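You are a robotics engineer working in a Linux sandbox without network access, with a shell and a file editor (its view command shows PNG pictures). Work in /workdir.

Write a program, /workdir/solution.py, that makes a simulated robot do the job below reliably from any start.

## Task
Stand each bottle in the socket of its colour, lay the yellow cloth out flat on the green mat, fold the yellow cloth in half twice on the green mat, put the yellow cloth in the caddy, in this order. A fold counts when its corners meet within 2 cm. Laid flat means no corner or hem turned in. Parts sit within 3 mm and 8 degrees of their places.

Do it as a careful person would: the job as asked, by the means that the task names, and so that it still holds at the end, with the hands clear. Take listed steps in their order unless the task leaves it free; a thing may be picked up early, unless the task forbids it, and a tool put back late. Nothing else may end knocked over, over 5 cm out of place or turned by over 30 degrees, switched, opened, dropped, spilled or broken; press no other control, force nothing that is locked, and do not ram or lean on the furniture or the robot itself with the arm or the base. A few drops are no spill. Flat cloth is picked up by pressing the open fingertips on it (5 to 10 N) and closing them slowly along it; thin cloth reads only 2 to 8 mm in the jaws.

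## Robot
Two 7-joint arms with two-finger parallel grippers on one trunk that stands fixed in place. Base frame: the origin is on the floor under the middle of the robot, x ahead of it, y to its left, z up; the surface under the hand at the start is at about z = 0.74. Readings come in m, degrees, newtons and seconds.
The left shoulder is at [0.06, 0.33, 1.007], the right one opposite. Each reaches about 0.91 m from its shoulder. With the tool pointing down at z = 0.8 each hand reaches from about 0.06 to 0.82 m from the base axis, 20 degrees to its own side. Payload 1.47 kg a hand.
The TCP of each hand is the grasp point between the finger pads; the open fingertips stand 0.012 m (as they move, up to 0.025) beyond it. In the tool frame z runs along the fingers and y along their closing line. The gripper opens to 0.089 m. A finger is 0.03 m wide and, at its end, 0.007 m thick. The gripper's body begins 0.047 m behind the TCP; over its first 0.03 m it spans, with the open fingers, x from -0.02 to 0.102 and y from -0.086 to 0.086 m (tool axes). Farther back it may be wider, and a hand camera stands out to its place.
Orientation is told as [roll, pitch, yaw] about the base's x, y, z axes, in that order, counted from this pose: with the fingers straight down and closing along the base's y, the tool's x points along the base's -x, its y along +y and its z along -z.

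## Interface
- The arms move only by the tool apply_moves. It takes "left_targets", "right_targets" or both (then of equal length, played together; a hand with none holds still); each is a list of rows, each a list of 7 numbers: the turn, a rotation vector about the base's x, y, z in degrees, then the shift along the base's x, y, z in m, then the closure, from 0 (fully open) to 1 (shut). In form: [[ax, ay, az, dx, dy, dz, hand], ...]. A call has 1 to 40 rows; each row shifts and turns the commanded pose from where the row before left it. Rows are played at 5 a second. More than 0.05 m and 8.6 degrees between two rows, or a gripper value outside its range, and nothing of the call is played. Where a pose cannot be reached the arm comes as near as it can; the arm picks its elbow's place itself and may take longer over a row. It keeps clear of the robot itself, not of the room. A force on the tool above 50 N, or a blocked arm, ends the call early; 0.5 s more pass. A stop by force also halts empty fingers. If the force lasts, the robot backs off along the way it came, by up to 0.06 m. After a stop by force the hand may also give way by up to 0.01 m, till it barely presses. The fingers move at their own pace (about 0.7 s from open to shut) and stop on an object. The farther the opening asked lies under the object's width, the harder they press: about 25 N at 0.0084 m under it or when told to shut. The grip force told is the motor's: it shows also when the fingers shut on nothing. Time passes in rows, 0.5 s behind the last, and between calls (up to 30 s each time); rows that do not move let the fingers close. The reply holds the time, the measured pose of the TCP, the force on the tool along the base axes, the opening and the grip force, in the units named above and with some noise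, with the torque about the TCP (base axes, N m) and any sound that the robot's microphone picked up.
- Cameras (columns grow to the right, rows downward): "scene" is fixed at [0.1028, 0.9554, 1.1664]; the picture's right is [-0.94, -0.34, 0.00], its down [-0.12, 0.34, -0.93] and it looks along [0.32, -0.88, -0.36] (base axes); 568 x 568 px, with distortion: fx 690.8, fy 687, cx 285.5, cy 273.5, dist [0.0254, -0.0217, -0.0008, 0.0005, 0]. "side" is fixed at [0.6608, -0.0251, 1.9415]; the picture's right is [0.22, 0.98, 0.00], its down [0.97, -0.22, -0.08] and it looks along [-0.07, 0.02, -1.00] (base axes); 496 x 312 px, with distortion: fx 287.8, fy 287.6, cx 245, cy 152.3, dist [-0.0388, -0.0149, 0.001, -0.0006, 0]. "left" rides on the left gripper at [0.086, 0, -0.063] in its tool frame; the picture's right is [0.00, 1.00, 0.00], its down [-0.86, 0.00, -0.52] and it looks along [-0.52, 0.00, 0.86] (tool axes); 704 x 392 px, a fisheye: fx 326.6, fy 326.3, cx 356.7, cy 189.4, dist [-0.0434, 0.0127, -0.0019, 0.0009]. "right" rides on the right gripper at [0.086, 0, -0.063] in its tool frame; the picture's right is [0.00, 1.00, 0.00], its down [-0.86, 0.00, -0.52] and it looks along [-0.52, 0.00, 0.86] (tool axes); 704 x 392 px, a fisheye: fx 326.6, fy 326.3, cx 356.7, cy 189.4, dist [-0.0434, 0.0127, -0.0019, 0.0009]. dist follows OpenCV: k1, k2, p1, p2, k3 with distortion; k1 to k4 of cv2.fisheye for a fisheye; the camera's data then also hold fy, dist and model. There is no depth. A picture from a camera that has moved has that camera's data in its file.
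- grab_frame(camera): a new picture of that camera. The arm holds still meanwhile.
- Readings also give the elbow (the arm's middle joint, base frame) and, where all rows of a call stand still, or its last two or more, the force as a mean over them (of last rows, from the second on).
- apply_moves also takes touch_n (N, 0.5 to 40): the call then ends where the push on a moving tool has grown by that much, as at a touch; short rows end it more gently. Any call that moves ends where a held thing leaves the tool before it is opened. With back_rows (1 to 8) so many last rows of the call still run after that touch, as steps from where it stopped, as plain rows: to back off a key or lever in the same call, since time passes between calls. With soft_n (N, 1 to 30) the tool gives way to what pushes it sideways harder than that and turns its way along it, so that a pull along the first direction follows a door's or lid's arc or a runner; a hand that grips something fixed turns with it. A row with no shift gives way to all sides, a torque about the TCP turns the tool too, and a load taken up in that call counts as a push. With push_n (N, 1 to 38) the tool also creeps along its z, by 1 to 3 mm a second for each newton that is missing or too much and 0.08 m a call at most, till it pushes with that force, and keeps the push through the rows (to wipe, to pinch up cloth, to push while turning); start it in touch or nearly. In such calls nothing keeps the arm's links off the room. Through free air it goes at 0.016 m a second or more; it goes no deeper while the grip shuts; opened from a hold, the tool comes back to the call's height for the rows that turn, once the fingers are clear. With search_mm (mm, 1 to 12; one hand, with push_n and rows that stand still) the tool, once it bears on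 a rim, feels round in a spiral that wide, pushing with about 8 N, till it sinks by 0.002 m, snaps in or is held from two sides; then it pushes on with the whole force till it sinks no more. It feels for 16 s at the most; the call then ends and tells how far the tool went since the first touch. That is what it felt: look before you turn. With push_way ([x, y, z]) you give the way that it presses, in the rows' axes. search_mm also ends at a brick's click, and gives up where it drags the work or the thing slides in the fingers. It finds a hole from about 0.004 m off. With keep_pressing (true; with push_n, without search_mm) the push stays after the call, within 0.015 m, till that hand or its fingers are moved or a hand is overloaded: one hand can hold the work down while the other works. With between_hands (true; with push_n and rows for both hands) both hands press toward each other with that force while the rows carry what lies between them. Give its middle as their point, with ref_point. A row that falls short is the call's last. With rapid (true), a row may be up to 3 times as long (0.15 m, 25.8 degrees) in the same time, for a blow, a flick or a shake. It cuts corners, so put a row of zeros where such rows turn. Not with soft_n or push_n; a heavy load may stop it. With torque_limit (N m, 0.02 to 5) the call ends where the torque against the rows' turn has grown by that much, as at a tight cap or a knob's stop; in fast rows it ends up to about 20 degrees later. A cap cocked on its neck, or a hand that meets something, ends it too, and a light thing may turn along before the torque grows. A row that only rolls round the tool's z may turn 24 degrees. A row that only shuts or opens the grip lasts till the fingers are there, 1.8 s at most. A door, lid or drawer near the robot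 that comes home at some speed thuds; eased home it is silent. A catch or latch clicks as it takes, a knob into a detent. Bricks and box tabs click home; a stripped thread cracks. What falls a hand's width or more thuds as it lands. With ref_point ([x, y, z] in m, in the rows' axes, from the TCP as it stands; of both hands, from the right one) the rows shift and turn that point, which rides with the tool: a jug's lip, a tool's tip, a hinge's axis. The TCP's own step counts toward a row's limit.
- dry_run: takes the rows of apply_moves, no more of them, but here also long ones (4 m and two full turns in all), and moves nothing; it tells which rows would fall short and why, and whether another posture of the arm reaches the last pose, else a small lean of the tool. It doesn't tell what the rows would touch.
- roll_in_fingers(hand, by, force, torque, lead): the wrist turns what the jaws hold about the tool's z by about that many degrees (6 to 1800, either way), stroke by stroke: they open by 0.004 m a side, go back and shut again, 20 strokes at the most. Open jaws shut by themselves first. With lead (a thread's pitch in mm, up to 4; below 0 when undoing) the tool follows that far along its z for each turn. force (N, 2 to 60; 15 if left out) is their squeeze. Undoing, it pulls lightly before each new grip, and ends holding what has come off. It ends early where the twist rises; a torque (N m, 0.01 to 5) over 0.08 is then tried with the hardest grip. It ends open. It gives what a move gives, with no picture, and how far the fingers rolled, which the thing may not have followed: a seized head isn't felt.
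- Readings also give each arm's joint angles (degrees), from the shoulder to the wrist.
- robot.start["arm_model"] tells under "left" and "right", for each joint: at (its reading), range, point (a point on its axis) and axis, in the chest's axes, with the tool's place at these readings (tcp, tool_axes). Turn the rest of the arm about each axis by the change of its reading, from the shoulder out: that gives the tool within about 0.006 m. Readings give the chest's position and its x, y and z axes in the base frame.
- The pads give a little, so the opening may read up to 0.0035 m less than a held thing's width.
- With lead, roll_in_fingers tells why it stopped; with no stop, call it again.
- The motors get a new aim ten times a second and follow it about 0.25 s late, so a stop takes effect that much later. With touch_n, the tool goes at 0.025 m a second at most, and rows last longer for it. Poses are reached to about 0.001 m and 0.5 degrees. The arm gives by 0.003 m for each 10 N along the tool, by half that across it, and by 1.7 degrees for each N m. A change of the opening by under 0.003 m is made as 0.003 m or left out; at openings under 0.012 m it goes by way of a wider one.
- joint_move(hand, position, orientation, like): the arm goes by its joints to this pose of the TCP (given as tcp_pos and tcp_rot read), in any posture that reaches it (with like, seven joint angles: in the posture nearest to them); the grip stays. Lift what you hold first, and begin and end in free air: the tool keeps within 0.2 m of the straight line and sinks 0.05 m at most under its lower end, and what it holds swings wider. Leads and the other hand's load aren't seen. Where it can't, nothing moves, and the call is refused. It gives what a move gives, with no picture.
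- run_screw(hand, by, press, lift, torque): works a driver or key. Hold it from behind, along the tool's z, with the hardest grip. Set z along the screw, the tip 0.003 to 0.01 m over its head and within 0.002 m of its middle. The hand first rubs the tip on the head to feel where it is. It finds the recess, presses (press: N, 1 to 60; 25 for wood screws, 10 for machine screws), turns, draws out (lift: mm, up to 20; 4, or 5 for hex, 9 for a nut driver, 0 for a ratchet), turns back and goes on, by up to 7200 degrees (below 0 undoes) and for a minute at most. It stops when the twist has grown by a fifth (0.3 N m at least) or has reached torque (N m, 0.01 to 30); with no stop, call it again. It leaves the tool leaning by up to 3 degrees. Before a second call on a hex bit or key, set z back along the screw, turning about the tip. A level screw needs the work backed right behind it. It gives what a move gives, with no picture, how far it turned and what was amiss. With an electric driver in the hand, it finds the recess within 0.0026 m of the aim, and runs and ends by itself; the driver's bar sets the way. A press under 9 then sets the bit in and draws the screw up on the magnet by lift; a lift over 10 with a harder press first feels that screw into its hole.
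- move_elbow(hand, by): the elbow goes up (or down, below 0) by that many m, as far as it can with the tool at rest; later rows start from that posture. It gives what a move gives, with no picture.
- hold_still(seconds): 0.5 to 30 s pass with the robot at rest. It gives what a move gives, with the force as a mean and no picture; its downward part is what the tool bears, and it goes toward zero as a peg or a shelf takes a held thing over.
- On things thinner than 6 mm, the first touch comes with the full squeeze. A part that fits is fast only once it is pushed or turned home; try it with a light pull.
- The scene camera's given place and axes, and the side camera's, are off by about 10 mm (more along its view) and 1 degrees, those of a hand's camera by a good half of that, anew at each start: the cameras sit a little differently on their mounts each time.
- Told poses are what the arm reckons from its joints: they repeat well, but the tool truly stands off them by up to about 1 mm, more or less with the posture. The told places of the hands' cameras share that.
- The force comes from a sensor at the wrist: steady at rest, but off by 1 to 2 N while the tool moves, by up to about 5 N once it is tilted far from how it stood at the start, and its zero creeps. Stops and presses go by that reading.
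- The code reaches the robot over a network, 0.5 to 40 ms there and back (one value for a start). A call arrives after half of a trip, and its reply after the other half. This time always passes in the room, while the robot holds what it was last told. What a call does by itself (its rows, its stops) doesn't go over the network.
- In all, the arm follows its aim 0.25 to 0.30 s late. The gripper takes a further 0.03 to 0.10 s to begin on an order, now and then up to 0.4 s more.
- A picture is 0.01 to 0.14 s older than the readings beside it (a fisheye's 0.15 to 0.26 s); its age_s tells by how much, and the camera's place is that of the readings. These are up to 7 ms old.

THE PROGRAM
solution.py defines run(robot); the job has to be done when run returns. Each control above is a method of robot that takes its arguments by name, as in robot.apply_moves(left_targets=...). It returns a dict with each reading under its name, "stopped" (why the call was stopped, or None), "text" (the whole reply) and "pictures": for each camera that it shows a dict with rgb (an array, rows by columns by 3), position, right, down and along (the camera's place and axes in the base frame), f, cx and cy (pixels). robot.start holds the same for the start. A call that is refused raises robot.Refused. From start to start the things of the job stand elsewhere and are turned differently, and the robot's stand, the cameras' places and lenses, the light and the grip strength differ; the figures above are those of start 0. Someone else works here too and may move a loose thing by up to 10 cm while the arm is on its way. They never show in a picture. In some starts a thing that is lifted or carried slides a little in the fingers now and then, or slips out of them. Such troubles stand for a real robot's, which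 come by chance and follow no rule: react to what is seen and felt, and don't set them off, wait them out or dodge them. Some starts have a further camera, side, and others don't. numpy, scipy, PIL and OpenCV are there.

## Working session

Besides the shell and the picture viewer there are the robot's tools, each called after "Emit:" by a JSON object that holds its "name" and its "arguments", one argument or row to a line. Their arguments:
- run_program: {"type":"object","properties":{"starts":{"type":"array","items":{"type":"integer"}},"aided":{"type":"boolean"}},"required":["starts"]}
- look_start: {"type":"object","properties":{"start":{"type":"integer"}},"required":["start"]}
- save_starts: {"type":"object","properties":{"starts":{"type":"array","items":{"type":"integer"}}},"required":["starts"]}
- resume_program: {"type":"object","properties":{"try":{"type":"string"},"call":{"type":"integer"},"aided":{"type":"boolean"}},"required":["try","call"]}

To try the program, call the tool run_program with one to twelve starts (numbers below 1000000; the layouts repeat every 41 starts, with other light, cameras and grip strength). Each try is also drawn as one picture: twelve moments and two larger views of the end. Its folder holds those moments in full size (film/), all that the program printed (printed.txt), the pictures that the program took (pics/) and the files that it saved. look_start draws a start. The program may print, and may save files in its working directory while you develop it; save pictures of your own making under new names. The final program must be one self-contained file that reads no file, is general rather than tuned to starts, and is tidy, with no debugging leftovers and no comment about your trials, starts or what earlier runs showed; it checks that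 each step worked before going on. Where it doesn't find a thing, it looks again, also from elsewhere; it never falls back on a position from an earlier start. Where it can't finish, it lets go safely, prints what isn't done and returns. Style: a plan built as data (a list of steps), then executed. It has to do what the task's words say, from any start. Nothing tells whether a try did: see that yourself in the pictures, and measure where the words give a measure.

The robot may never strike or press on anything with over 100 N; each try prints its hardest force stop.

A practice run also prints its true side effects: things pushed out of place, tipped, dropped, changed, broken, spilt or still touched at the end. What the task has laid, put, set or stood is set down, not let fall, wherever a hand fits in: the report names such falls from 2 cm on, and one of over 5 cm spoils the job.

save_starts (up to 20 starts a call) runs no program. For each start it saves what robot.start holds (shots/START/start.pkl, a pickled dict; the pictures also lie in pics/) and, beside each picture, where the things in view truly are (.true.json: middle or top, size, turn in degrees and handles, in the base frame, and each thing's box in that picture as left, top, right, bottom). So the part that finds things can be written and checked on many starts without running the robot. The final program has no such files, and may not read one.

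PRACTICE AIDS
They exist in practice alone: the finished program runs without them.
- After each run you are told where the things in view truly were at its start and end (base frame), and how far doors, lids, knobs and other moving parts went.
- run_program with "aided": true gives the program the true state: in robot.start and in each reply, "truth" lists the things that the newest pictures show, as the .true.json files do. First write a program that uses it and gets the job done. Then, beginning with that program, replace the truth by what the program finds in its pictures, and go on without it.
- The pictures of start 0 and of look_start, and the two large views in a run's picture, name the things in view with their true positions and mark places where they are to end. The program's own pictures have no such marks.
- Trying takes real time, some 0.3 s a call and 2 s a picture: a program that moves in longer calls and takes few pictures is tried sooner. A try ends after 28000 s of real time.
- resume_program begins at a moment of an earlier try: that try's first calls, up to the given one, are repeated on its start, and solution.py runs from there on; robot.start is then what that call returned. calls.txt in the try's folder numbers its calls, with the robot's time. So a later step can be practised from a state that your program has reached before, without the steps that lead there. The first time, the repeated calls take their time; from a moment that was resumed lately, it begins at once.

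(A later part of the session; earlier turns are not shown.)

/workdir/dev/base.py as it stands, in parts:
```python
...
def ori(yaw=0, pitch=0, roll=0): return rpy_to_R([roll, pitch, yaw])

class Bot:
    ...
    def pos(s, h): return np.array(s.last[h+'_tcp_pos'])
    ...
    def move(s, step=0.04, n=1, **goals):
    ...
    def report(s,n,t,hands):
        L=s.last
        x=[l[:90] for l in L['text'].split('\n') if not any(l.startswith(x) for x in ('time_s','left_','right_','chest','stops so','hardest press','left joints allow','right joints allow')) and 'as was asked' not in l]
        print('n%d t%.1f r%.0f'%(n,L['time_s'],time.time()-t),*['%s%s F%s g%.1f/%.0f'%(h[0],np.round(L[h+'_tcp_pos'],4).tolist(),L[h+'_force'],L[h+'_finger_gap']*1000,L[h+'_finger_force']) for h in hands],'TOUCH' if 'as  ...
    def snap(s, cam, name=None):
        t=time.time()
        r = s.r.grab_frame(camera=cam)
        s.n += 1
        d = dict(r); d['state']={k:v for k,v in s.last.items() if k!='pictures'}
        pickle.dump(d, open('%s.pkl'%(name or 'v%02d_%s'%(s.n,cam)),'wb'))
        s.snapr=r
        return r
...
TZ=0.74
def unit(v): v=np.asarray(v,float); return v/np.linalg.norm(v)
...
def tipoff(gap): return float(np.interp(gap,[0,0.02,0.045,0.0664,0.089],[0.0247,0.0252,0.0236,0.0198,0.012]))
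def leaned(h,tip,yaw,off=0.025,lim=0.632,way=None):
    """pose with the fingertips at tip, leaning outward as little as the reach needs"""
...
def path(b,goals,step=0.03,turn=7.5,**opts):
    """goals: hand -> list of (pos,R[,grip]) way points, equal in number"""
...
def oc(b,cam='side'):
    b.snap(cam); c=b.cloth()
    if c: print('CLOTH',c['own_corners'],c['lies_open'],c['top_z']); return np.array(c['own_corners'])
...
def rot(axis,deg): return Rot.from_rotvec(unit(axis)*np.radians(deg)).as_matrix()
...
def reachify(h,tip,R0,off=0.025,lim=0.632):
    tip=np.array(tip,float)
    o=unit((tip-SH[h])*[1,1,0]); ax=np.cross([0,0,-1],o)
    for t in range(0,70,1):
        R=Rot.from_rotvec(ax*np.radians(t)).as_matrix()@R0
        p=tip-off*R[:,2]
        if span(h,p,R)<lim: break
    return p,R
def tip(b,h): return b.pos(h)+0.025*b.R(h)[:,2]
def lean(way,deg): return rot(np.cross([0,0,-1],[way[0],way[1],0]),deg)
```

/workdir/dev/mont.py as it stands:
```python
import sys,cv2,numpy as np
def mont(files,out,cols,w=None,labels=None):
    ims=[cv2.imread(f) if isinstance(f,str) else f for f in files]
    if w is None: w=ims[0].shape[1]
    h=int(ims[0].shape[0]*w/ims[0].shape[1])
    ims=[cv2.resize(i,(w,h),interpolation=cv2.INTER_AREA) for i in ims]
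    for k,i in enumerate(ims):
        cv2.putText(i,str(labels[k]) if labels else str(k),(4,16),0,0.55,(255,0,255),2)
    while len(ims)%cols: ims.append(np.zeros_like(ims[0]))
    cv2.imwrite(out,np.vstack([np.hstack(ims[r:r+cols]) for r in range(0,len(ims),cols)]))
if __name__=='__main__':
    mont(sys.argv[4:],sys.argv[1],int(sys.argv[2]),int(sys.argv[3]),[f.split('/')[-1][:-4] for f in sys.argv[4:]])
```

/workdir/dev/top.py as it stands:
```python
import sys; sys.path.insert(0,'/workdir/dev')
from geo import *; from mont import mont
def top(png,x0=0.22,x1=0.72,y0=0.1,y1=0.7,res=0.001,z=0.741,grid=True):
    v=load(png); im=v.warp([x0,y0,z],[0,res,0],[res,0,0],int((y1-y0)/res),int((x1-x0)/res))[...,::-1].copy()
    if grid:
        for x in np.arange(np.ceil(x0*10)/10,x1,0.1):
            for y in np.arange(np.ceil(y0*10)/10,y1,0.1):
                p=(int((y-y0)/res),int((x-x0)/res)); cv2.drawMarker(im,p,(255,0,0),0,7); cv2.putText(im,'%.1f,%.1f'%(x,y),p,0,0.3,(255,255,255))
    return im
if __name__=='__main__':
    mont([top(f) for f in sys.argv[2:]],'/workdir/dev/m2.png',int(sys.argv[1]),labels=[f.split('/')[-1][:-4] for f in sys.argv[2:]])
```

View /workdir/dev/m1.png

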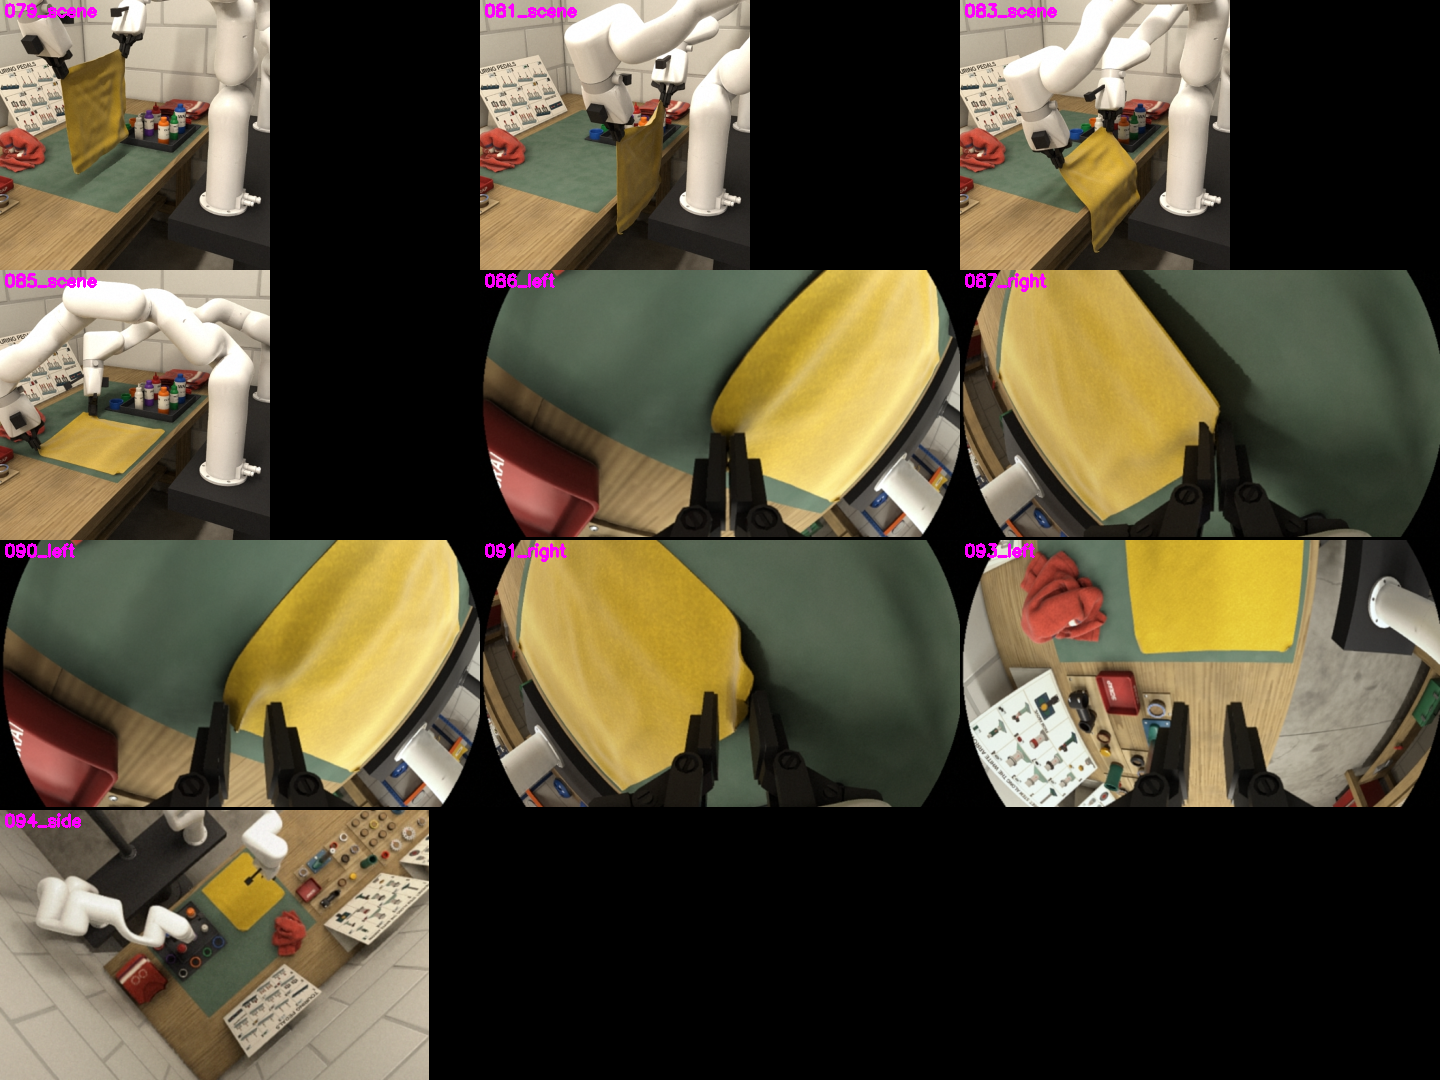

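```bash
cd /workdir; python3 - <<'E'
import sys,glob,cv2,numpy as np; sys.path.insert(0,'dev')
from mont import mont
from top import top
R='runs/018_start1/pics/'
a=cv2.resize(cv2.imread(R+'085_scene.png')[250:460,40:380],None,fx=3,fy=3,interpolation=cv2.INTER_CUBIC)
c=top(R+'093_left.png',0.26,0.66,0.12,0.52,0.000625)
cv2.imwrite('dev/m1.png',np.hstack([a,c[:630]]))
E
tail -8 runs/018_start1/calls.txt
```

```text
64 111.7 s grab_frame
65 111.7 s grab_frame
66 117.7 s apply_moves
67 117.7 s grab_frame
68 117.7 s grab_frame
69 121.4 s apply_moves
70 121.5 s grab_frame
71 121.5 s grab_frame
```

View /workdir/dev/m1.png

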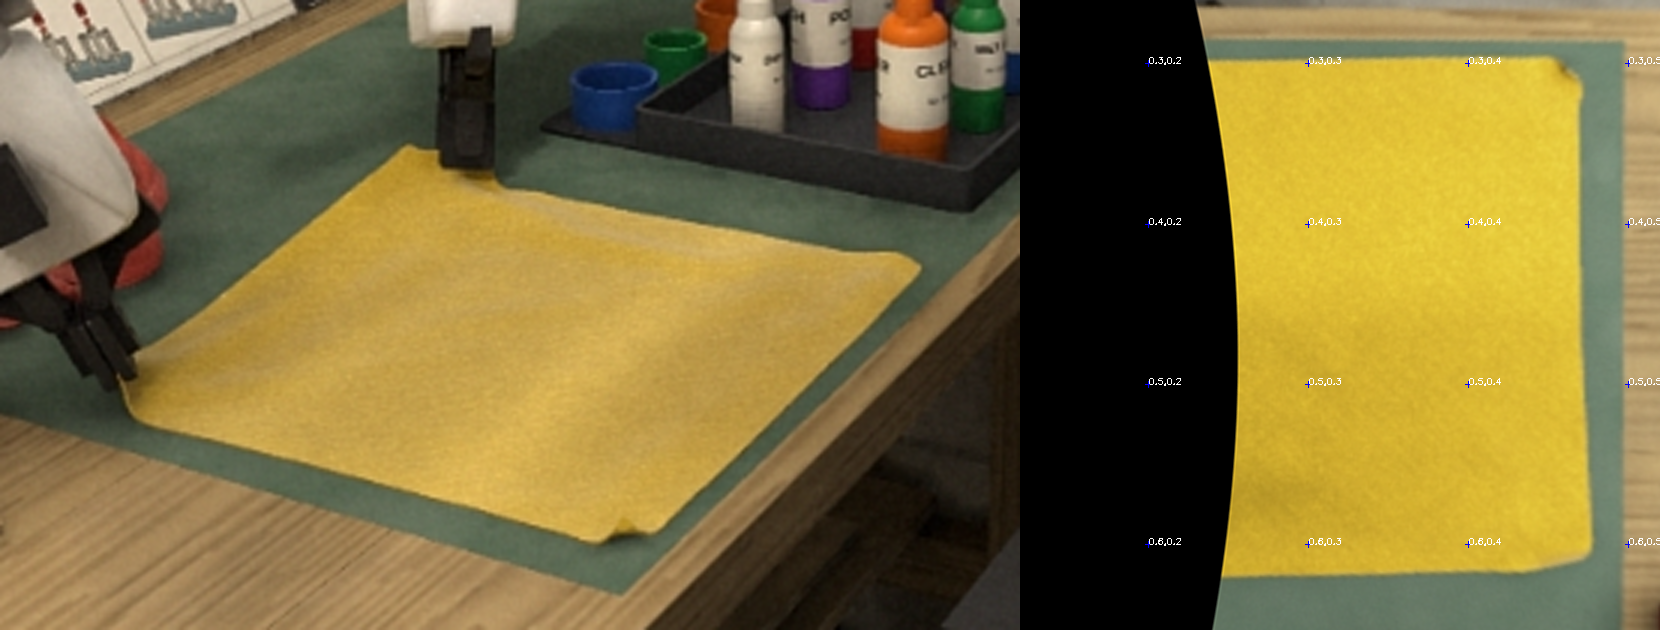

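```bash
cd /workdir; cat >> dev/base.py <<'E'
def closerows(b,h,gap,rate=0.004,push=7,shift=(0,0,0)):
    gs=list(np.arange(gap-rate,0.011,-rate))+[0.0]
    rows=[]; g0=gap
    for g in gs:
        rows.append([0,0,0,*map(float,np.array(shift)*(g0-g)/gap),float(1-g/0.089)]); g0=g
    t=time.time()
    b.last=b.r.apply_moves(**{h+'_targets':rows},push_n=push,push_way=[0,0,-1]); b.grip[h]=1.0
    b.report(len(rows),t,[h])
def pinch4(b,P,yaw,gap=0.045,push=7,up=0.05,rate=0.004,shift=None,pre=None):
    g=1-gap/0.089; pr={}
    for h in P:
        R=ori(yaw[h]) if pre is None else pre[h]@ori(yaw[h])
        p,R=reachify(h,[P[h][0],P[h][1],TZ],R,tipoff(gap))
        low=0.015*abs(R[2,0])+(gap/2+0.007)*abs(R[2,1]); pr[h]=(p+[0,0,low],R)
        print('   lean',h,np.round(R[2],2))
    path(b,{h:[(p+[0,0,up],R,g),(p+[0,0,0.012],R,g)] for h,(p,R) in pr.items()},step=0.04)
    for h,(p,R) in pr.items():
        b.move(**{h:(p-[0,0,0.01],R)},step=0.004,touch_n=3)
        b.move(**{h:(None,None,None)},n=2,push_n=push,push_way=[0,0,-1])
        print('   moment',b.last[h+'_moment'])
        closerows(b,h,gap,rate,push,(0,0,0) if shift is None else [*shift[h],0])
E
cat > dev/t13.py <<'E'
def run(robot):
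    b=Bot(robot)
    FR=np.array([0.615,0.170]); FL=np.array([0.612,0.477]); NR=np.array([0.309,0.157]); NL=np.array([0.300,0.470])
    ur=unit([-1,1]); ul=unit([-1,-1])
    path(b,{'right':[leaned('right',[0.55,0.17,0.9],-135)],'left':[leaned('left',[0.55,0.45,0.9],135)]},step=0.045)
    pinch4(b,{'right':FR+0.016*ur,'left':FL+0.016*ul},{'right':-135,'left':135},0.045,shift={'right':0.02*ur,'left':0.02*ul})
    b.snap('left'); b.snap('right')
    oc(b,'scene')
    r0=tip(b,'right')[:2]; l0=tip(b,'left')[:2]
    r1=NR+[0.022,0.02]; l1=NL+[0.022,-0.02]
    def both(pts,**k):
        path(b,{'right':[reachify('right',[*(r0+(r1-r0)*x),TZ+z],rot([0,1,0],s)@rot([1,0,0],r)@ori(-w)) for x,z,w,r,s in pts],'left':[reachify('left',[*(l0+(l1-l0)*x),TZ+z],rot([0,1,0],s)@rot([1,0,0],-r)@ori(w)) for x,z,w,r,s in pts]},**k)
        if b.last['stopped']: raise SystemExit
    both([(0.08,0.04,130,8,8),(0.3,0.095,110,20,8),(0.5,0.12,90,25,0)],step=0.03)
    oc(b,'scene'); b.snap('left'); b.snap('right')
    both([(0.75,0.09,70,20,-8),(0.95,0.04,50,15,-15),(1,0.018,45,15,-15)],step=0.03)
    oc(b,'scene')
    b.move(left=(None,None,0.8),right=(None,None,0.8),n=1)
    oc(b,'scene')
    path(b,{'right':[(b.pos('right')+[-0.03,-0.03,0],b.R('right')),(b.pos('right')+[-0.03,-0.03,0.08],b.R('right')),leaned('right',[0.4,-0.05,0.98],-45)],'left':[(b.pos('left')+[-0.03,0.03,0],b.R('left')),(b.pos('left')+[-0.03,0.03,0.08],b.R('left')),leaned('left',[0.42,0.32,0.95],180)]},step=0.03)
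    oc(b,'left'); oc(b,'scene')
E
cat dev/base.py dev/t13.py > solution.py
```

```text
(no output)
```

Emit:
{"name": "resume_program", "arguments": {
  "try": "runs/018_start1",
  "call": 69,
  "aided": true
}}

```text
start 1: the program ran to its end; ended at 149 s after 22 calls; force stops 0; side effects: none; picture: runs/019_start1/film.png
truly, at the start (base frame, m): bike wash bottle middle [0.368, -0.117, 0.803], turned -110.0 degrees; wet lube bottle middle [0.36, -0.039, 0.799], turned -97.0 degrees; chain cleaner bottle middle [0.37, 0.035, 0.798], turned -84.0 degrees; dry lube bottle middle [0.472, 0.037, 0.799], turned -70.0 degrees; frame polish bottle middle [0.465, -0.035, 0.794], turned -70.0 degrees; tyre sealant bottle middle [0.474, -0.115, 0.801], turned -70.0 degrees; yellow cloth middle [0.503, 0.299, 0.76], its own corners [[0.525, 0.154, 0.741], [0.514, 0.3, 0.741], [0.388, 0.401, 0.741], [0.598, 0.312, 0.741]], 30% lying open; green mat top [0.56, 0.125, 0.74], turned -90.0 degrees; caddy top [0.425, -0.041, 0.744], turned -90.0 degrees; folded red jersey middle [0.455, -0.375, 0.771], turned -89.0 degrees; care caddy middle [0.46, -0.075, 0.755], turned -90.0 degrees; folded red jersey middle [0.465, -0.37, 0.75], turned -91.0 degrees
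truly, at the end (base frame, m): bike wash bottle middle [0.368, -0.117, 0.803], turned -110.0 degrees; wet lube bottle middle [0.36, -0.039, 0.799], turned -97.0 degrees; chain cleaner bottle middle [0.37, 0.035, 0.798], turned -84.0 degrees; dry lube bottle middle [0.472, 0.037, 0.799], turned -70.0 degrees; frame polish bottle middle [0.465, -0.035, 0.794], turned -70.0 degrees; tyre sealant bottle middle [0.474, -0.115, 0.801], turned -70.0 degrees; yellow cloth middle [0.377, 0.317, 0.743], its own corners [[0.315, 0.159, 0.741], [0.314, 0.171, 0.753], [0.293, 0.463, 0.755], [0.319, 0.462, 0.749]], 50% lying open; green mat top [0.56, 0.125, 0.74], turned -90.0 degrees; caddy top [0.425, -0.041, 0.744], turned -90.0 degrees; care caddy middle [0.46, -0.075, 0.755], turned -90.0 degrees; new bearing middle [0.588, 0.613, 0.762], turned -90.0 degrees; folded red jersey middle [0.455, -0.375, 0.771], turned -89.0 degrees; red junior jersey middle [0.773, 0.35, 0.772], its own corners (two of the hem, then the upper outer ends) [[0.694, 0.345, 0.741], [0.766, 0.354, 0.741], [0.822, 0.251, 0.741], [0.718, 0.427, 0.741]], the middle of its top edge [0.857, 0.327, 0.745], 21% lying open; folded red jersey middle [0.465, -0.37, 0.75], turned -91.0 degrees; scrap tin middle [0.675, 0.575, 0.754], turned -90.0 degrees
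n7 t124.2 r1 r[0.5501, 0.1692, 0.9262] F[-0.5, 0.5, 0.7] g17.6/0 l[0.5506, 0.4499, 0.9246] F[-0.2, 0.3, -0.6] g17.6/0 
   lean right [ 0.16  0.   -0.99]
   lean left [ 0.  0. -1.]
n5 t126.7 r2 r[0.6003, 0.1798, 0.7755] F[-0.4, 0.1, 0.6] g44.9/0 l[0.6008, 0.4652, 0.7762] F[-0.1, 0.0, -0.4] g44.9/0 
n5 t128.0 r1 r[0.6009, 0.179, 0.7688] F[-0.1, 0.1, 1.2] g44.9/0 TOUCH
n2 t129.0 r1 r[0.6011, 0.1799, 0.7681] F[-1.1, -0.7, 4.7] g44.9/0 
   moment [0.01, 0.07, 0.02]
n9 t131.9 r4 r[0.5882, 0.1936, 0.7694] F[0.5, -1.1, 6.6] g2.4/28 
n6 t133.5 r3 l[0.6013, 0.4655, 0.765] F[-0.4, 0.0, 0.7] g45.1/0 TOUCH
n2 t134.4 r1 l[0.6018, 0.4657, 0.7646] F[-1.7, 0.0, 7.6] g45.5/1 
   moment [-0.13, 0.14, -0.02]
n9 t137.1 r5 l[0.5882, 0.4518, 0.7663] F[0.0, 1.1, 6.2] g2.0/28 
CLOTH [[0.317, 0.159, 0.741], [0.592, 0.197, 0.75], [0.59, 0.45, 0.748], [0.32, 0.461, 0.75]] 0.95 0.754
n10 t139.9 r6 r[0.4611, 0.1751, 0.8816] F[-0.8, 0.0, 0.1] g2.4/28 l[0.4531, 0.4608, 0.8784] F[0.0, -0.3, -0.4] g2.0/28 
CLOTH [[0.316, 0.159, 0.741], [0.461, 0.186, 0.865], [0.453, 0.45, 0.863], [0.319, 0.461, 0.75]] 0.56 0.873
n9 t142.5 r6 r[0.3246, 0.1717, 0.7819] F[-0.6, 1.6, 0.4] g2.4/28 l[0.3157, 0.4563, 0.781] F[0.1, -1.4, -0.2] g2.0/28 
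CLOTH [[0.316, 0.159, 0.741], [0.326, 0.18, 0.763], [0.319, 0.45, 0.764], [0.319, 0.461, 0.751]] 0.48 0.77
n1 t143.4 r2 l[0.316, 0.4567, 0.7812] F[-0.1, 0.1, 0.0] g18.0/0 r[0.3249, 0.1709, 0.7813] F[-0.6, 0.2, 0.6] g17.2/0 
CLOTH [[0.316, 0.159, 0.741], [0.322, 0.181, 0.765], [0.31, 0.451, 0.776], [0.319, 0.461, 0.751]] 0.5 0.776
n24 t148.8 r4 r[0.4, -0.0491, 1.0065] F[-0.3, -0.5, 0.5] g17.2/0 l[0.4211, 0.3199, 0.9754] F[0.2, -0.1, -0.3] g18.0/0 
CLOTH [[0.315, 0.159, 0.741], [0.314, 0.171, 0.753], [0.293, 0.463, 0.755], [0.319, 0.462, 0.749]] 0.5 0.757
CLOTH [[0.315, 0.159, 0.741], [0.314, 0.171, 0.753], [0.293, 0.463, 0.755], [0.319, 0.462, 0.749]] 0.5 0.757
```

```bash
cd /workdir; cat > dev/last.sh <<'E'
#!/bin/bash
# montage of a run's own pictures: last.sh [run] [cols] [first] [count]
R=${1:-$(ls -d /workdir/runs/* | tail -1)}; [ "$R" = "-" ] && R=$(ls -d /workdir/runs/* | tail -1); cols=${2:-3}
cd /workdir; python3 - <<P
import sys,glob,cv2,numpy as np; sys.path.insert(0,'dev')
from mont import mont
fs=[f for f in sorted(glob.glob('$R/pics/*.png')) if not f.split('/')[-1].startswith('000')]
a=${3:-0}; fs=fs[a:]; fs=fs[:${4:-100}]
ims=[]
for f in fs:
    i=cv2.imread(f)
    if 'scene' in f and 'start1' in f.split('/')[-3][-6:]: i=i[225:455,20:430]
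    s=min(480/i.shape[1],270/i.shape[0]); i=cv2.resize(i,None,fx=s,fy=s,interpolation=cv2.INTER_AREA); o=np.zeros((270,480,3),np.uint8); o[:i.shape[0],:i.shape[1]]=i[:270,:480]; ims.append(o)
mont(ims,'dev/m1.png',$cols,labels=[f.split('/')[-1][:-4] for f in fs])
P
E
dev/last.sh
```

```text
(no output)
```

View /workdir/dev/m1.png

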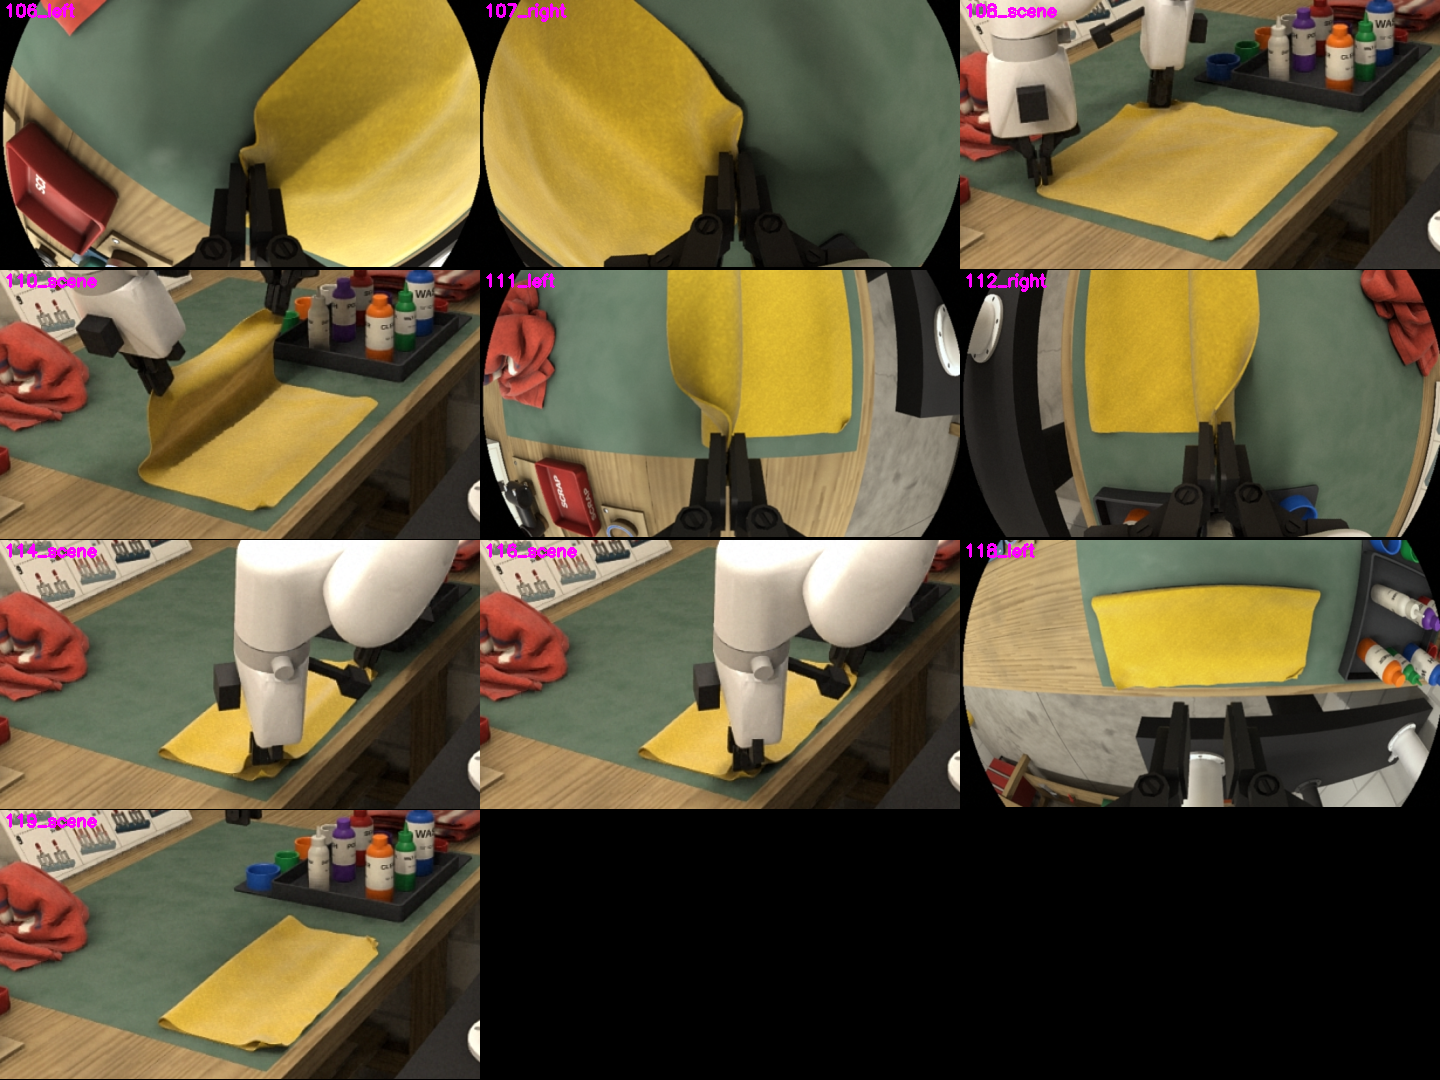

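```bash
cd /workdir; tail -4 runs/019_start1/calls.txt; cat >> dev/base.py <<'E'
def scoop(b,h,edge,u,depth=0.032,gap=0.045,dz=0.003,push=7,yaw=None,rate=0.004,keep=1.0,maxt=20):
    """edge: xy on the cloth's edge; u: inward direction; inner finger stays put"""
    u3=np.array([u[0],u[1],0.]); edge=np.array([edge[0],edge[1],TZ])
    def pose(g,inner):
        t=min(np.degrees(np.arcsin(min(1,dz/max(g,1e-3)))),maxt)
        R=lean(u,t)@ori(yaw); y=R[:,1]*np.sign(R[:,1]@u3)
        return inner-y*g/2-tipoff(g)*R[:,2],R
    inner=edge+depth*u3+[0,0,dz]
    p,R=pose(gap,inner); g=1-gap/0.089
    path(b,{h:[(p+[0,0,0.05],R,g),(p+[0,0,0.014],R,g)]},step=0.04)
    b.move(**{h:(p-[0,0,0.01],R)},step=0.004,touch_n=3)
    b.move(**{h:(None,None,None)},n=2,push_n=push,push_way=[0,0,-1])
    print('   moment',b.last[h+'_moment'],'z',b.pos(h)[2]-p[2])
    rows=[]
    for g in list(np.arange(gap-rate,0.011,-rate))+[0.0]:
        p1,R1=pose(max(g,0.006),inner-(1-keep)*u3*(gap-g)/2)
        d=p1-p; d[2]=0
        rows.append([*map(float,Rot.from_matrix(R1@R.T).as_rotvec(degrees=True)),*map(float,d),float(1-g/0.089)]); p,R=p1,R1
    t=time.time(); b.last=b.r.apply_moves(**{h+'_targets':rows},push_n=push,push_way=[0,0,-1]); b.grip[h]=1.0
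    b.report(len(rows),t,[h]); print('   moment',b.last[h+'_moment'])
E
cat > dev/t14.py <<'E'
def run(robot):
    b=Bot(robot)
    scoop(b,'left',[0.378,0.470],[0,-1],yaw=180,dz=0.003)
    b.snap('left'); oc(b,'scene')
    l0=tip(b,'left')[:2]; l1=np.array([0.385,0.16+0.022])
    def go(pts,**k):
        path(b,{'left':[reachify('left',[*(l0+(l1-l0)*x),TZ+z],rot([1,0,0],r)@ori(180)) for x,z,r in pts]},**k)
        if b.last['stopped']: raise SystemExit
    go([(0.08,0.04,-15),(0.25,0.09,-10)],step=0.03)
    oc(b,'scene')
    go([(0.5,0.125,0)],step=0.03)
    oc(b,'scene'); b.snap('left')
    go([(0.78,0.09,10)],step=0.03)
    oc(b,'scene')
    go([(0.95,0.045,20),(1,0.022,20)],step=0.03)
    oc(b,'scene')
    b.move(left=(None,None,0.75),n=1)
    oc(b,'scene')
    path(b,{'left':[(b.pos('left')+[0,-0.035,0],b.R('left')),(b.pos('left')+[0,-0.035,0.08],b.R('left')),leaned('left',[0.42,0.28,0.93],180)]},step=0.03)
    oc(b,'left'); oc(b,'scene')
E
cat dev/base.py dev/t14.py > solution.py
```

```text
88 143.5 s grab_frame
89 148.8 s apply_moves
90 148.9 s grab_frame
91 148.9 s grab_frame
```

Emit:
{"name": "resume_program", "arguments": {
  "try": "runs/019_start1",
  "call": 89,
  "aided": true
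}}

```text
start 1: the program ran to its end; ended at 165 s after 20 calls; force stops 0; side effects: none; picture: runs/020_start1/film.png
truly, at the start (base frame, m): bike wash bottle middle [0.368, -0.117, 0.803], turned -110.0 degrees; wet lube bottle middle [0.36, -0.039, 0.799], turned -97.0 degrees; chain cleaner bottle middle [0.37, 0.035, 0.798], turned -84.0 degrees; dry lube bottle middle [0.472, 0.037, 0.799], turned -70.0 degrees; frame polish bottle middle [0.465, -0.035, 0.794], turned -70.0 degrees; tyre sealant bottle middle [0.474, -0.115, 0.801], turned -70.0 degrees; yellow cloth middle [0.503, 0.299, 0.76], its own corners [[0.525, 0.154, 0.741], [0.514, 0.3, 0.741], [0.388, 0.401, 0.741], [0.598, 0.312, 0.741]], 30% lying open; green mat top [0.56, 0.125, 0.74], turned -90.0 degrees; caddy top [0.425, -0.041, 0.744], turned -90.0 degrees; folded red jersey middle [0.455, -0.375, 0.771], turned -89.0 degrees; care caddy middle [0.46, -0.075, 0.755], turned -90.0 degrees; folded red jersey middle [0.465, -0.37, 0.75], turned -91.0 degrees
truly, at the end (base frame, m): bike wash bottle middle [0.368, -0.117, 0.803], turned -110.0 degrees; wet lube bottle middle [0.36, -0.039, 0.799], turned -97.0 degrees; chain cleaner bottle middle [0.37, 0.035, 0.798], turned -84.0 degrees; dry lube bottle middle [0.472, 0.037, 0.799], turned -70.0 degrees; frame polish bottle middle [0.465, -0.035, 0.794], turned -70.0 degrees; tyre sealant bottle middle [0.474, -0.115, 0.801], turned -70.0 degrees; yellow cloth middle [0.376, 0.246, 0.746], its own corners [[0.314, 0.155, 0.741], [0.313, 0.165, 0.752], [0.303, 0.157, 0.75], [0.381, 0.352, 0.751]], 29% lying open; green mat top [0.56, 0.125, 0.74], turned -90.0 degrees; caddy top [0.425, -0.041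, 0.744], turned -90.0 degrees; care caddy middle [0.46, -0.075, 0.755], turned -90.0 degrees; red junior jersey middle [0.773, 0.35, 0.772], its own corners (two of the hem, then the upper outer ends) [[0.694, 0.345, 0.741], [0.766, 0.354, 0.741], [0.822, 0.251, 0.741], [0.718, 0.427, 0.741]], the middle of its top edge [0.857, 0.327, 0.745], 21% lying open; folded red jersey middle [0.455, -0.375, 0.771], turned -89.0 degrees; folded red jersey middle [0.465, -0.37, 0.75], turned -91.0 degrees; new bearing middle [0.588, 0.613, 0.762], turned -90.0 degrees; scrap tin middle [0.675, 0.575, 0.754], turned -90.0 degrees
n7 t151.0 r1 l[0.3768, 0.4621, 0.7784] F[-0.3, -0.1, -0.2] g44.4/0 
n6 t152.6 r2 l[0.3792, 0.4621, 0.7654] F[-0.4, 0.0, 0.6] g44.4/0 TOUCH
n2 t153.6 r1 l[0.3793, 0.463, 0.7647] F[-1.9, 1.5, 8.0] g45.1/2 
   moment [0.23, 0.1, 0.0] z -0.0003474971540973204
n9 t155.9 r5 l[0.379, 0.4507, 0.7662] F[0.4, 1.3, 4.7] g2.9/6 
   moment [0.02, 0.0, 0.01]
CLOTH [[0.315, 0.159, 0.741], [0.314, 0.169, 0.752], [0.298, 0.464, 0.751], [0.32, 0.457, 0.75]] 0.47 0.757
n5 t157.6 r3 l[0.38, 0.38, 0.8526] F[-0.1, -0.2, -0.4] g2.9/6 
CLOTH [[0.315, 0.158, 0.741], [0.314, 0.169, 0.752], [0.339, 0.425, 0.812], [0.314, 0.458, 0.75]] 0.44 0.842
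n3 t158.8 r2 l[0.3819, 0.3121, 0.8893] F[-0.6, 0.0, -0.4] g2.9/6 
CLOTH [[0.315, 0.158, 0.741], [0.314, 0.169, 0.752], [0.347, 0.362, 0.849], [0.36, 0.435, 0.75]] 0.37 0.878
n3 t160.0 r2 l[0.3839, 0.2341, 0.8548] F[-0.2, 0.2, -0.5] g2.9/6 
CLOTH [[0.315, 0.158, 0.741], [0.314, 0.169, 0.752], [0.338, 0.289, 0.832], [0.393, 0.388, 0.75]] 0.33 0.844
n4 t161.4 r3 l[0.3852, 0.174, 0.786] F[-0.1, -0.1, 0.2] g2.9/6 
CLOTH [[0.314, 0.155, 0.741], [0.313, 0.165, 0.752], [0.325, 0.212, 0.801], [0.382, 0.351, 0.751]] 0.29 0.801
n1 t162.3 r2 l[0.3851, 0.174, 0.7859] F[-0.1, 0.1, -0.1] g21.6/0 
CLOTH [[0.314, 0.155, 0.741], [0.313, 0.165, 0.752], [0.303, 0.156, 0.75], [0.381, 0.352, 0.751]] 0.29 0.772
n11 t165.1 r2 l[0.4193, 0.2799, 0.9553] F[0.0, 0.1, -0.3] g21.6/0 
CLOTH [[0.314, 0.155, 0.741], [0.313, 0.165, 0.752], [0.303, 0.157, 0.75], [0.381, 0.352, 0.751]] 0.29 0.772
CLOTH [[0.314, 0.155, 0.741], [0.313, 0.165, 0.752], [0.303, 0.157, 0.75], [0.381, 0.352, 0.751]] 0.29 0.772
```

```bash
cd /workdir; dev/last.sh
```

```text
(no output)
```

View /workdir/dev/m1.png

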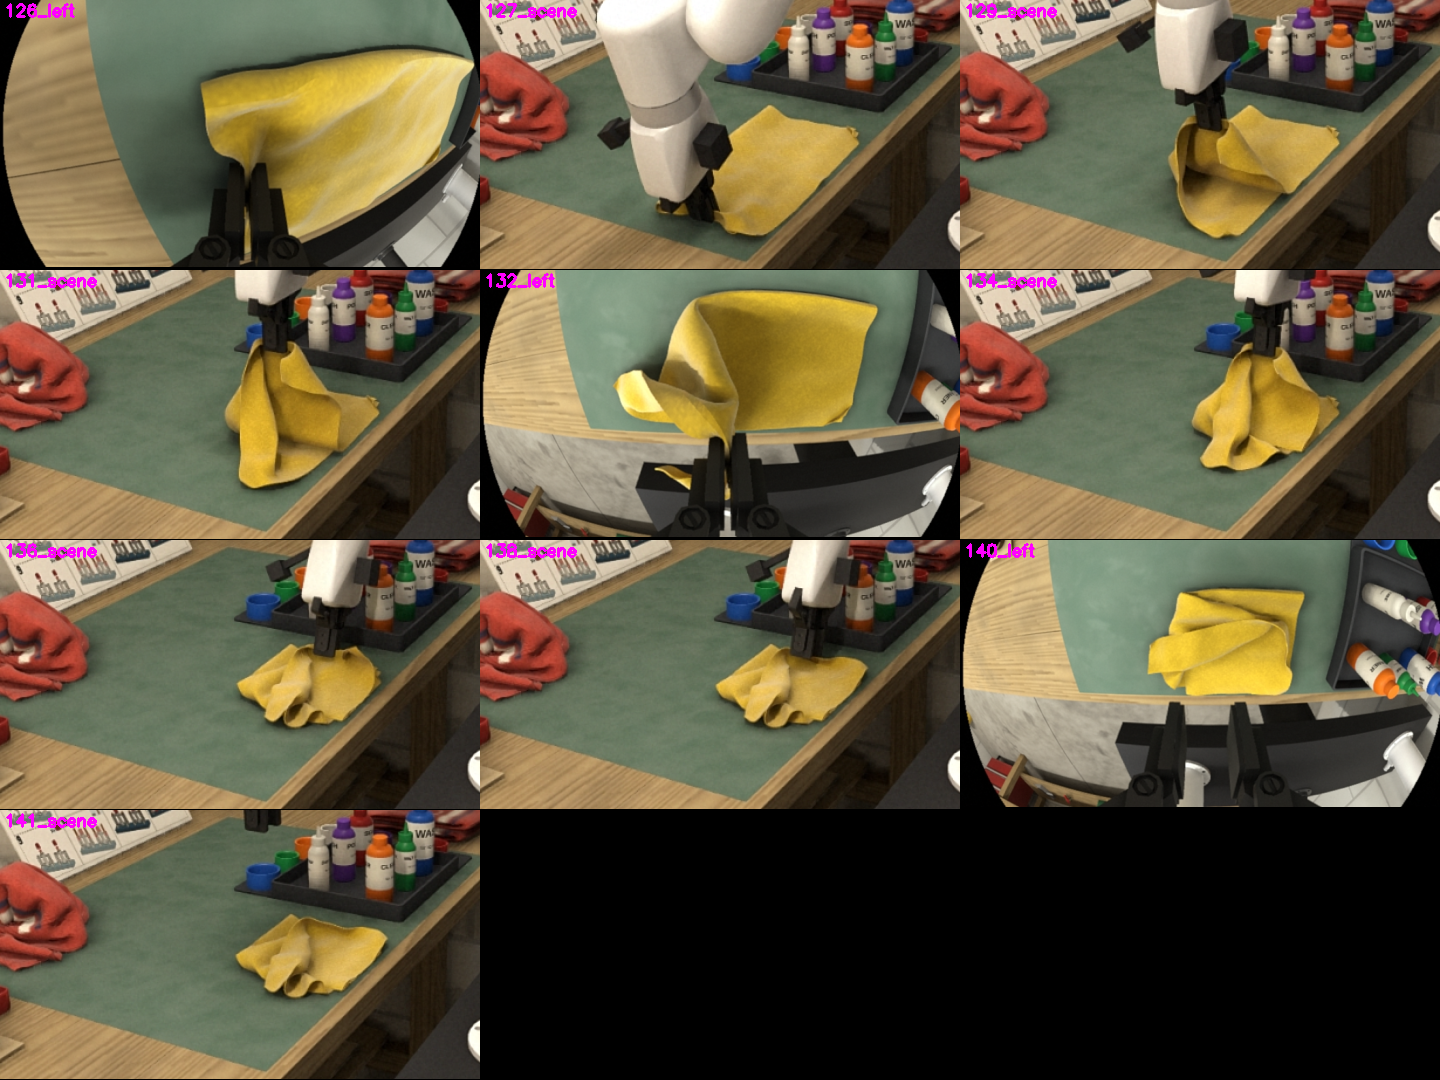

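```bash
cd /workdir; cat > dev/t15.py <<'E'
def test(b,h,xy,yaw,gap,push,rate=0.004,shift=None):
    print('== TEST',h,xy,yaw,gap,push)
    pinch4(b,{h:xy},{h:yaw},gap,push=push,rate=rate,shift=shift and {h:shift})
    p=b.pos(h); R=b.R(h)
    b.move(**{h:(p+[0,0,0.04],R)},step=0.02)
    oc(b,'scene')
    b.move(**{h:(p+[0,0,0.006],R)},step=0.02)
    b.move(**{h:(None,None,1-gap/0.089)},n=1)
    b.move(**{h:(p+[0,0,0.06],R)},step=0.04)
def run(robot):
    b=Bot(robot)
    test(b,'left',[0.37,0.43],180,0.06,9)
    test(b,'left',[0.36,0.30],90,0.06,6)
    test(b,'left',[0.37,0.175],180,0.05,7)
    oc(b,'scene')
E
cat dev/base.py dev/t15.py > solution.py
```

```text
(no output)
```

Emit:
{"name": "resume_program", "arguments": {
  "try": "runs/019_start1",
  "call": 89,
  "aided": true
}}

```text
start 1: the program ran to its end; ended at 191 s after 28 calls; force stops 0; side effects: none; picture: runs/021_start1/film.png
truly, at the start (base frame, m): bike wash bottle middle [0.368, -0.117, 0.803], turned -110.0 degrees; wet lube bottle middle [0.36, -0.039, 0.799], turned -97.0 degrees; chain cleaner bottle middle [0.37, 0.035, 0.798], turned -84.0 degrees; dry lube bottle middle [0.472, 0.037, 0.799], turned -70.0 degrees; frame polish bottle middle [0.465, -0.035, 0.794], turned -70.0 degrees; tyre sealant bottle middle [0.474, -0.115, 0.801], turned -70.0 degrees; yellow cloth middle [0.503, 0.299, 0.76], its own corners [[0.525, 0.154, 0.741], [0.514, 0.3, 0.741], [0.388, 0.401, 0.741], [0.598, 0.312, 0.741]], 30% lying open; green mat top [0.56, 0.125, 0.74], turned -90.0 degrees; caddy top [0.425, -0.041, 0.744], turned -90.0 degrees; folded red jersey middle [0.455, -0.375, 0.771], turned -89.0 degrees; care caddy middle [0.46, -0.075, 0.755], turned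 -90.0 degrees; folded red jersey middle [0.465, -0.37, 0.75], turned -91.0 degrees
truly, at the end (base frame, m): bike wash bottle middle [0.368, -0.117, 0.803], turned -110.0 degrees; wet lube bottle middle [0.36, -0.039, 0.799], turned -97.0 degrees; chain cleaner bottle middle [0.37, 0.035, 0.798], turned -84.0 degrees; dry lube bottle middle [0.472, 0.037, 0.799], turned -70.0 degrees; frame polish bottle middle [0.465, -0.035, 0.794], turned -70.0 degrees; tyre sealant bottle middle [0.474, -0.115, 0.801], turned -70.0 degrees; yellow cloth middle [0.369, 0.312, 0.745], its own corners [[0.298, 0.17, 0.741], [0.285, 0.18, 0.751], [0.293, 0.465, 0.742], [0.318, 0.452, 0.749]], 50% lying open; green mat top [0.56, 0.125, 0.74], turned -90.0 degrees; caddy top [0.425, -0.041, 0.744], turned -90.0 degrees; care caddy middle [0.46, -0.075, 0.755], turned -90.0 degrees; folded red jersey middle [0.455, -0.375, 0.771], turned -89.0 degrees; folded red jersey middle [0.465, -0.37, 0.75], turned -91.0 degrees; red junior jersey middle [0.773, 0.35, 0.772], its own corners (two of the hem, then the upper outer ends) [[0.694, 0.345, 0.741], [0.766, 0.354, 0.741], [0.822, 0.251, 0.741], [0.718, 0.427, 0.741]], the middle of its top edge [0.857, 0.327, 0.745], 21% lying open
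== TEST left [0.37, 0.43] 180 0.06 9
   lean left [ 0.  0. -1.]
n7 t150.8 r1 l[0.3695, 0.43, 0.7724] F[-0.4, -0.5, -0.4] g59.6/0 
n6 t152.3 r2 l[0.3703, 0.4304, 0.764] F[-0.4, 0.1, 1.0] g60.1/1 TOUCH
n2 t153.3 r2 l[0.3704, 0.4308, 0.763] F[-2.5, 0.2, 9.6] g60.7/2 
   moment [0.07, 0.05, 0.02]
n13 t157.2 r7 l[0.3727, 0.4317, 0.7672] F[-0.3, 1.2, 10.2] g10.3/27 
n3 t158.4 r2 l[0.3694, 0.4303, 0.8027] F[-0.2, -0.1, -0.2] g10.3/26 
CLOTH [[0.315, 0.18, 0.741], [0.312, 0.195, 0.752], [0.326, 0.477, 0.755], [0.325, 0.458, 0.757]] 0.45 0.798
n2 t159.3 r2 l[0.373, 0.4316, 0.7733] F[-0.3, 0.0, -0.2] g10.3/26 
n1 t160.5 r1 l[0.3729, 0.4317, 0.7732] F[-0.2, 0.2, -0.2] g59.6/0 
n2 t161.5 r1 l[0.373, 0.4315, 0.8272] F[-0.2, 0.0, 0.0] g59.6/0 
== TEST left [0.36, 0.3] 90 0.06 6
   lean left [ 0.  0. -1.]
n13 t164.7 r1 l[0.359, 0.2996, 0.7725] F[0.4, 0.0, -0.3] g59.6/0 
n6 t166.1 r2 l[0.361, 0.2994, 0.7637] F[-0.3, 0.5, 1.3] g59.6/0 TOUCH
n2 t167.1 r2 l[0.3612, 0.2994, 0.7633] F[-0.8, 0.5, 4.7] g60.1/1 
   moment [0.02, 0.1, -0.01]
n13 t171.8 r11 l[0.3618, 0.2996, 0.7694] F[0.0, 1.0, 6.7] g5.3/28 
n3 t173.0 r3 l[0.3601, 0.2998, 0.8068] F[0.2, 0.9, -0.3] g4.8/28 
CLOTH [[0.299, 0.207, 0.741], [0.299, 0.24, 0.744], [0.286, 0.463, 0.741], [0.312, 0.454, 0.749]] 0.39 0.797
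n2 t174.0 r4 l[0.3619, 0.2992, 0.7756] F[-0.3, 0.1, 0.4] g4.8/28 
n1 t175.1 r2 l[0.3617, 0.2992, 0.7755] F[0.0, 0.0, -0.2] g60.5/0 
n2 t176.1 r1 l[0.3616, 0.3001, 0.8294] F[0.1, 0.3, -0.2] g60.5/0 
== TEST left [0.37, 0.175] 180 0.05 7
   lean left [ 0.  0. -1.]
n13 t179.4 r2 l[0.3705, 0.1749, 0.7742] F[-0.2, 0.2, -0.3] g51.3/0 
n6 t180.8 r2 l[0.3705, 0.1748, 0.7656] F[0.4, 0.9, 1.5] g48.8/0 TOUCH
n2 t181.8 r1 l[0.3708, 0.1755, 0.7647] F[-0.7, 0.8, 6.5] g49.3/1 
   moment [0.2, 0.02, 0.03]
n10 t186.6 r7 l[0.3712, 0.175, 0.7667] F[-0.4, 1.4, 7.1] g2.0/28 
n3 t187.7 r2 l[0.37, 0.175, 0.8046] F[-0.5, 0.6, -0.3] g2.0/28 
CLOTH [[0.298, 0.17, 0.741], [0.286, 0.183, 0.762], [0.293, 0.465, 0.742], [0.318, 0.452, 0.749]] 0.48 0.794
n2 t188.7 r2 l[0.3714, 0.1749, 0.7725] F[-0.4, 0.0, 0.2] g2.0/28 
n1 t189.9 r2 l[0.3711, 0.1754, 0.7725] F[-0.1, 0.1, 0.1] g49.5/0 
n2 t190.9 r1 l[0.3706, 0.1749, 0.8268] F[0.0, 0.3, -0.3] g49.5/0 
CLOTH [[0.298, 0.17, 0.741], [0.285, 0.18, 0.751], [0.293, 0.465, 0.742], [0.318, 0.452, 0.749]] 0.5 0.759
```

```bash
cd /workdir; python3 - <<'E'
import sys,glob,cv2,numpy as np; sys.path.insert(0,'dev')
from mont import mont
R=sorted(glob.glob('runs/*'))[-1]
fs=[f for f in sorted(glob.glob(R+'/pics/*scene.png')) if '/000' not in f]
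mont([cv2.resize(cv2.imread(f)[280:460,120:380],None,fx=2.5,fy=2.5,interpolation=cv2.INTER_CUBIC) for f in fs],'dev/m1.png',2)
E
```

```text
(no output)
```

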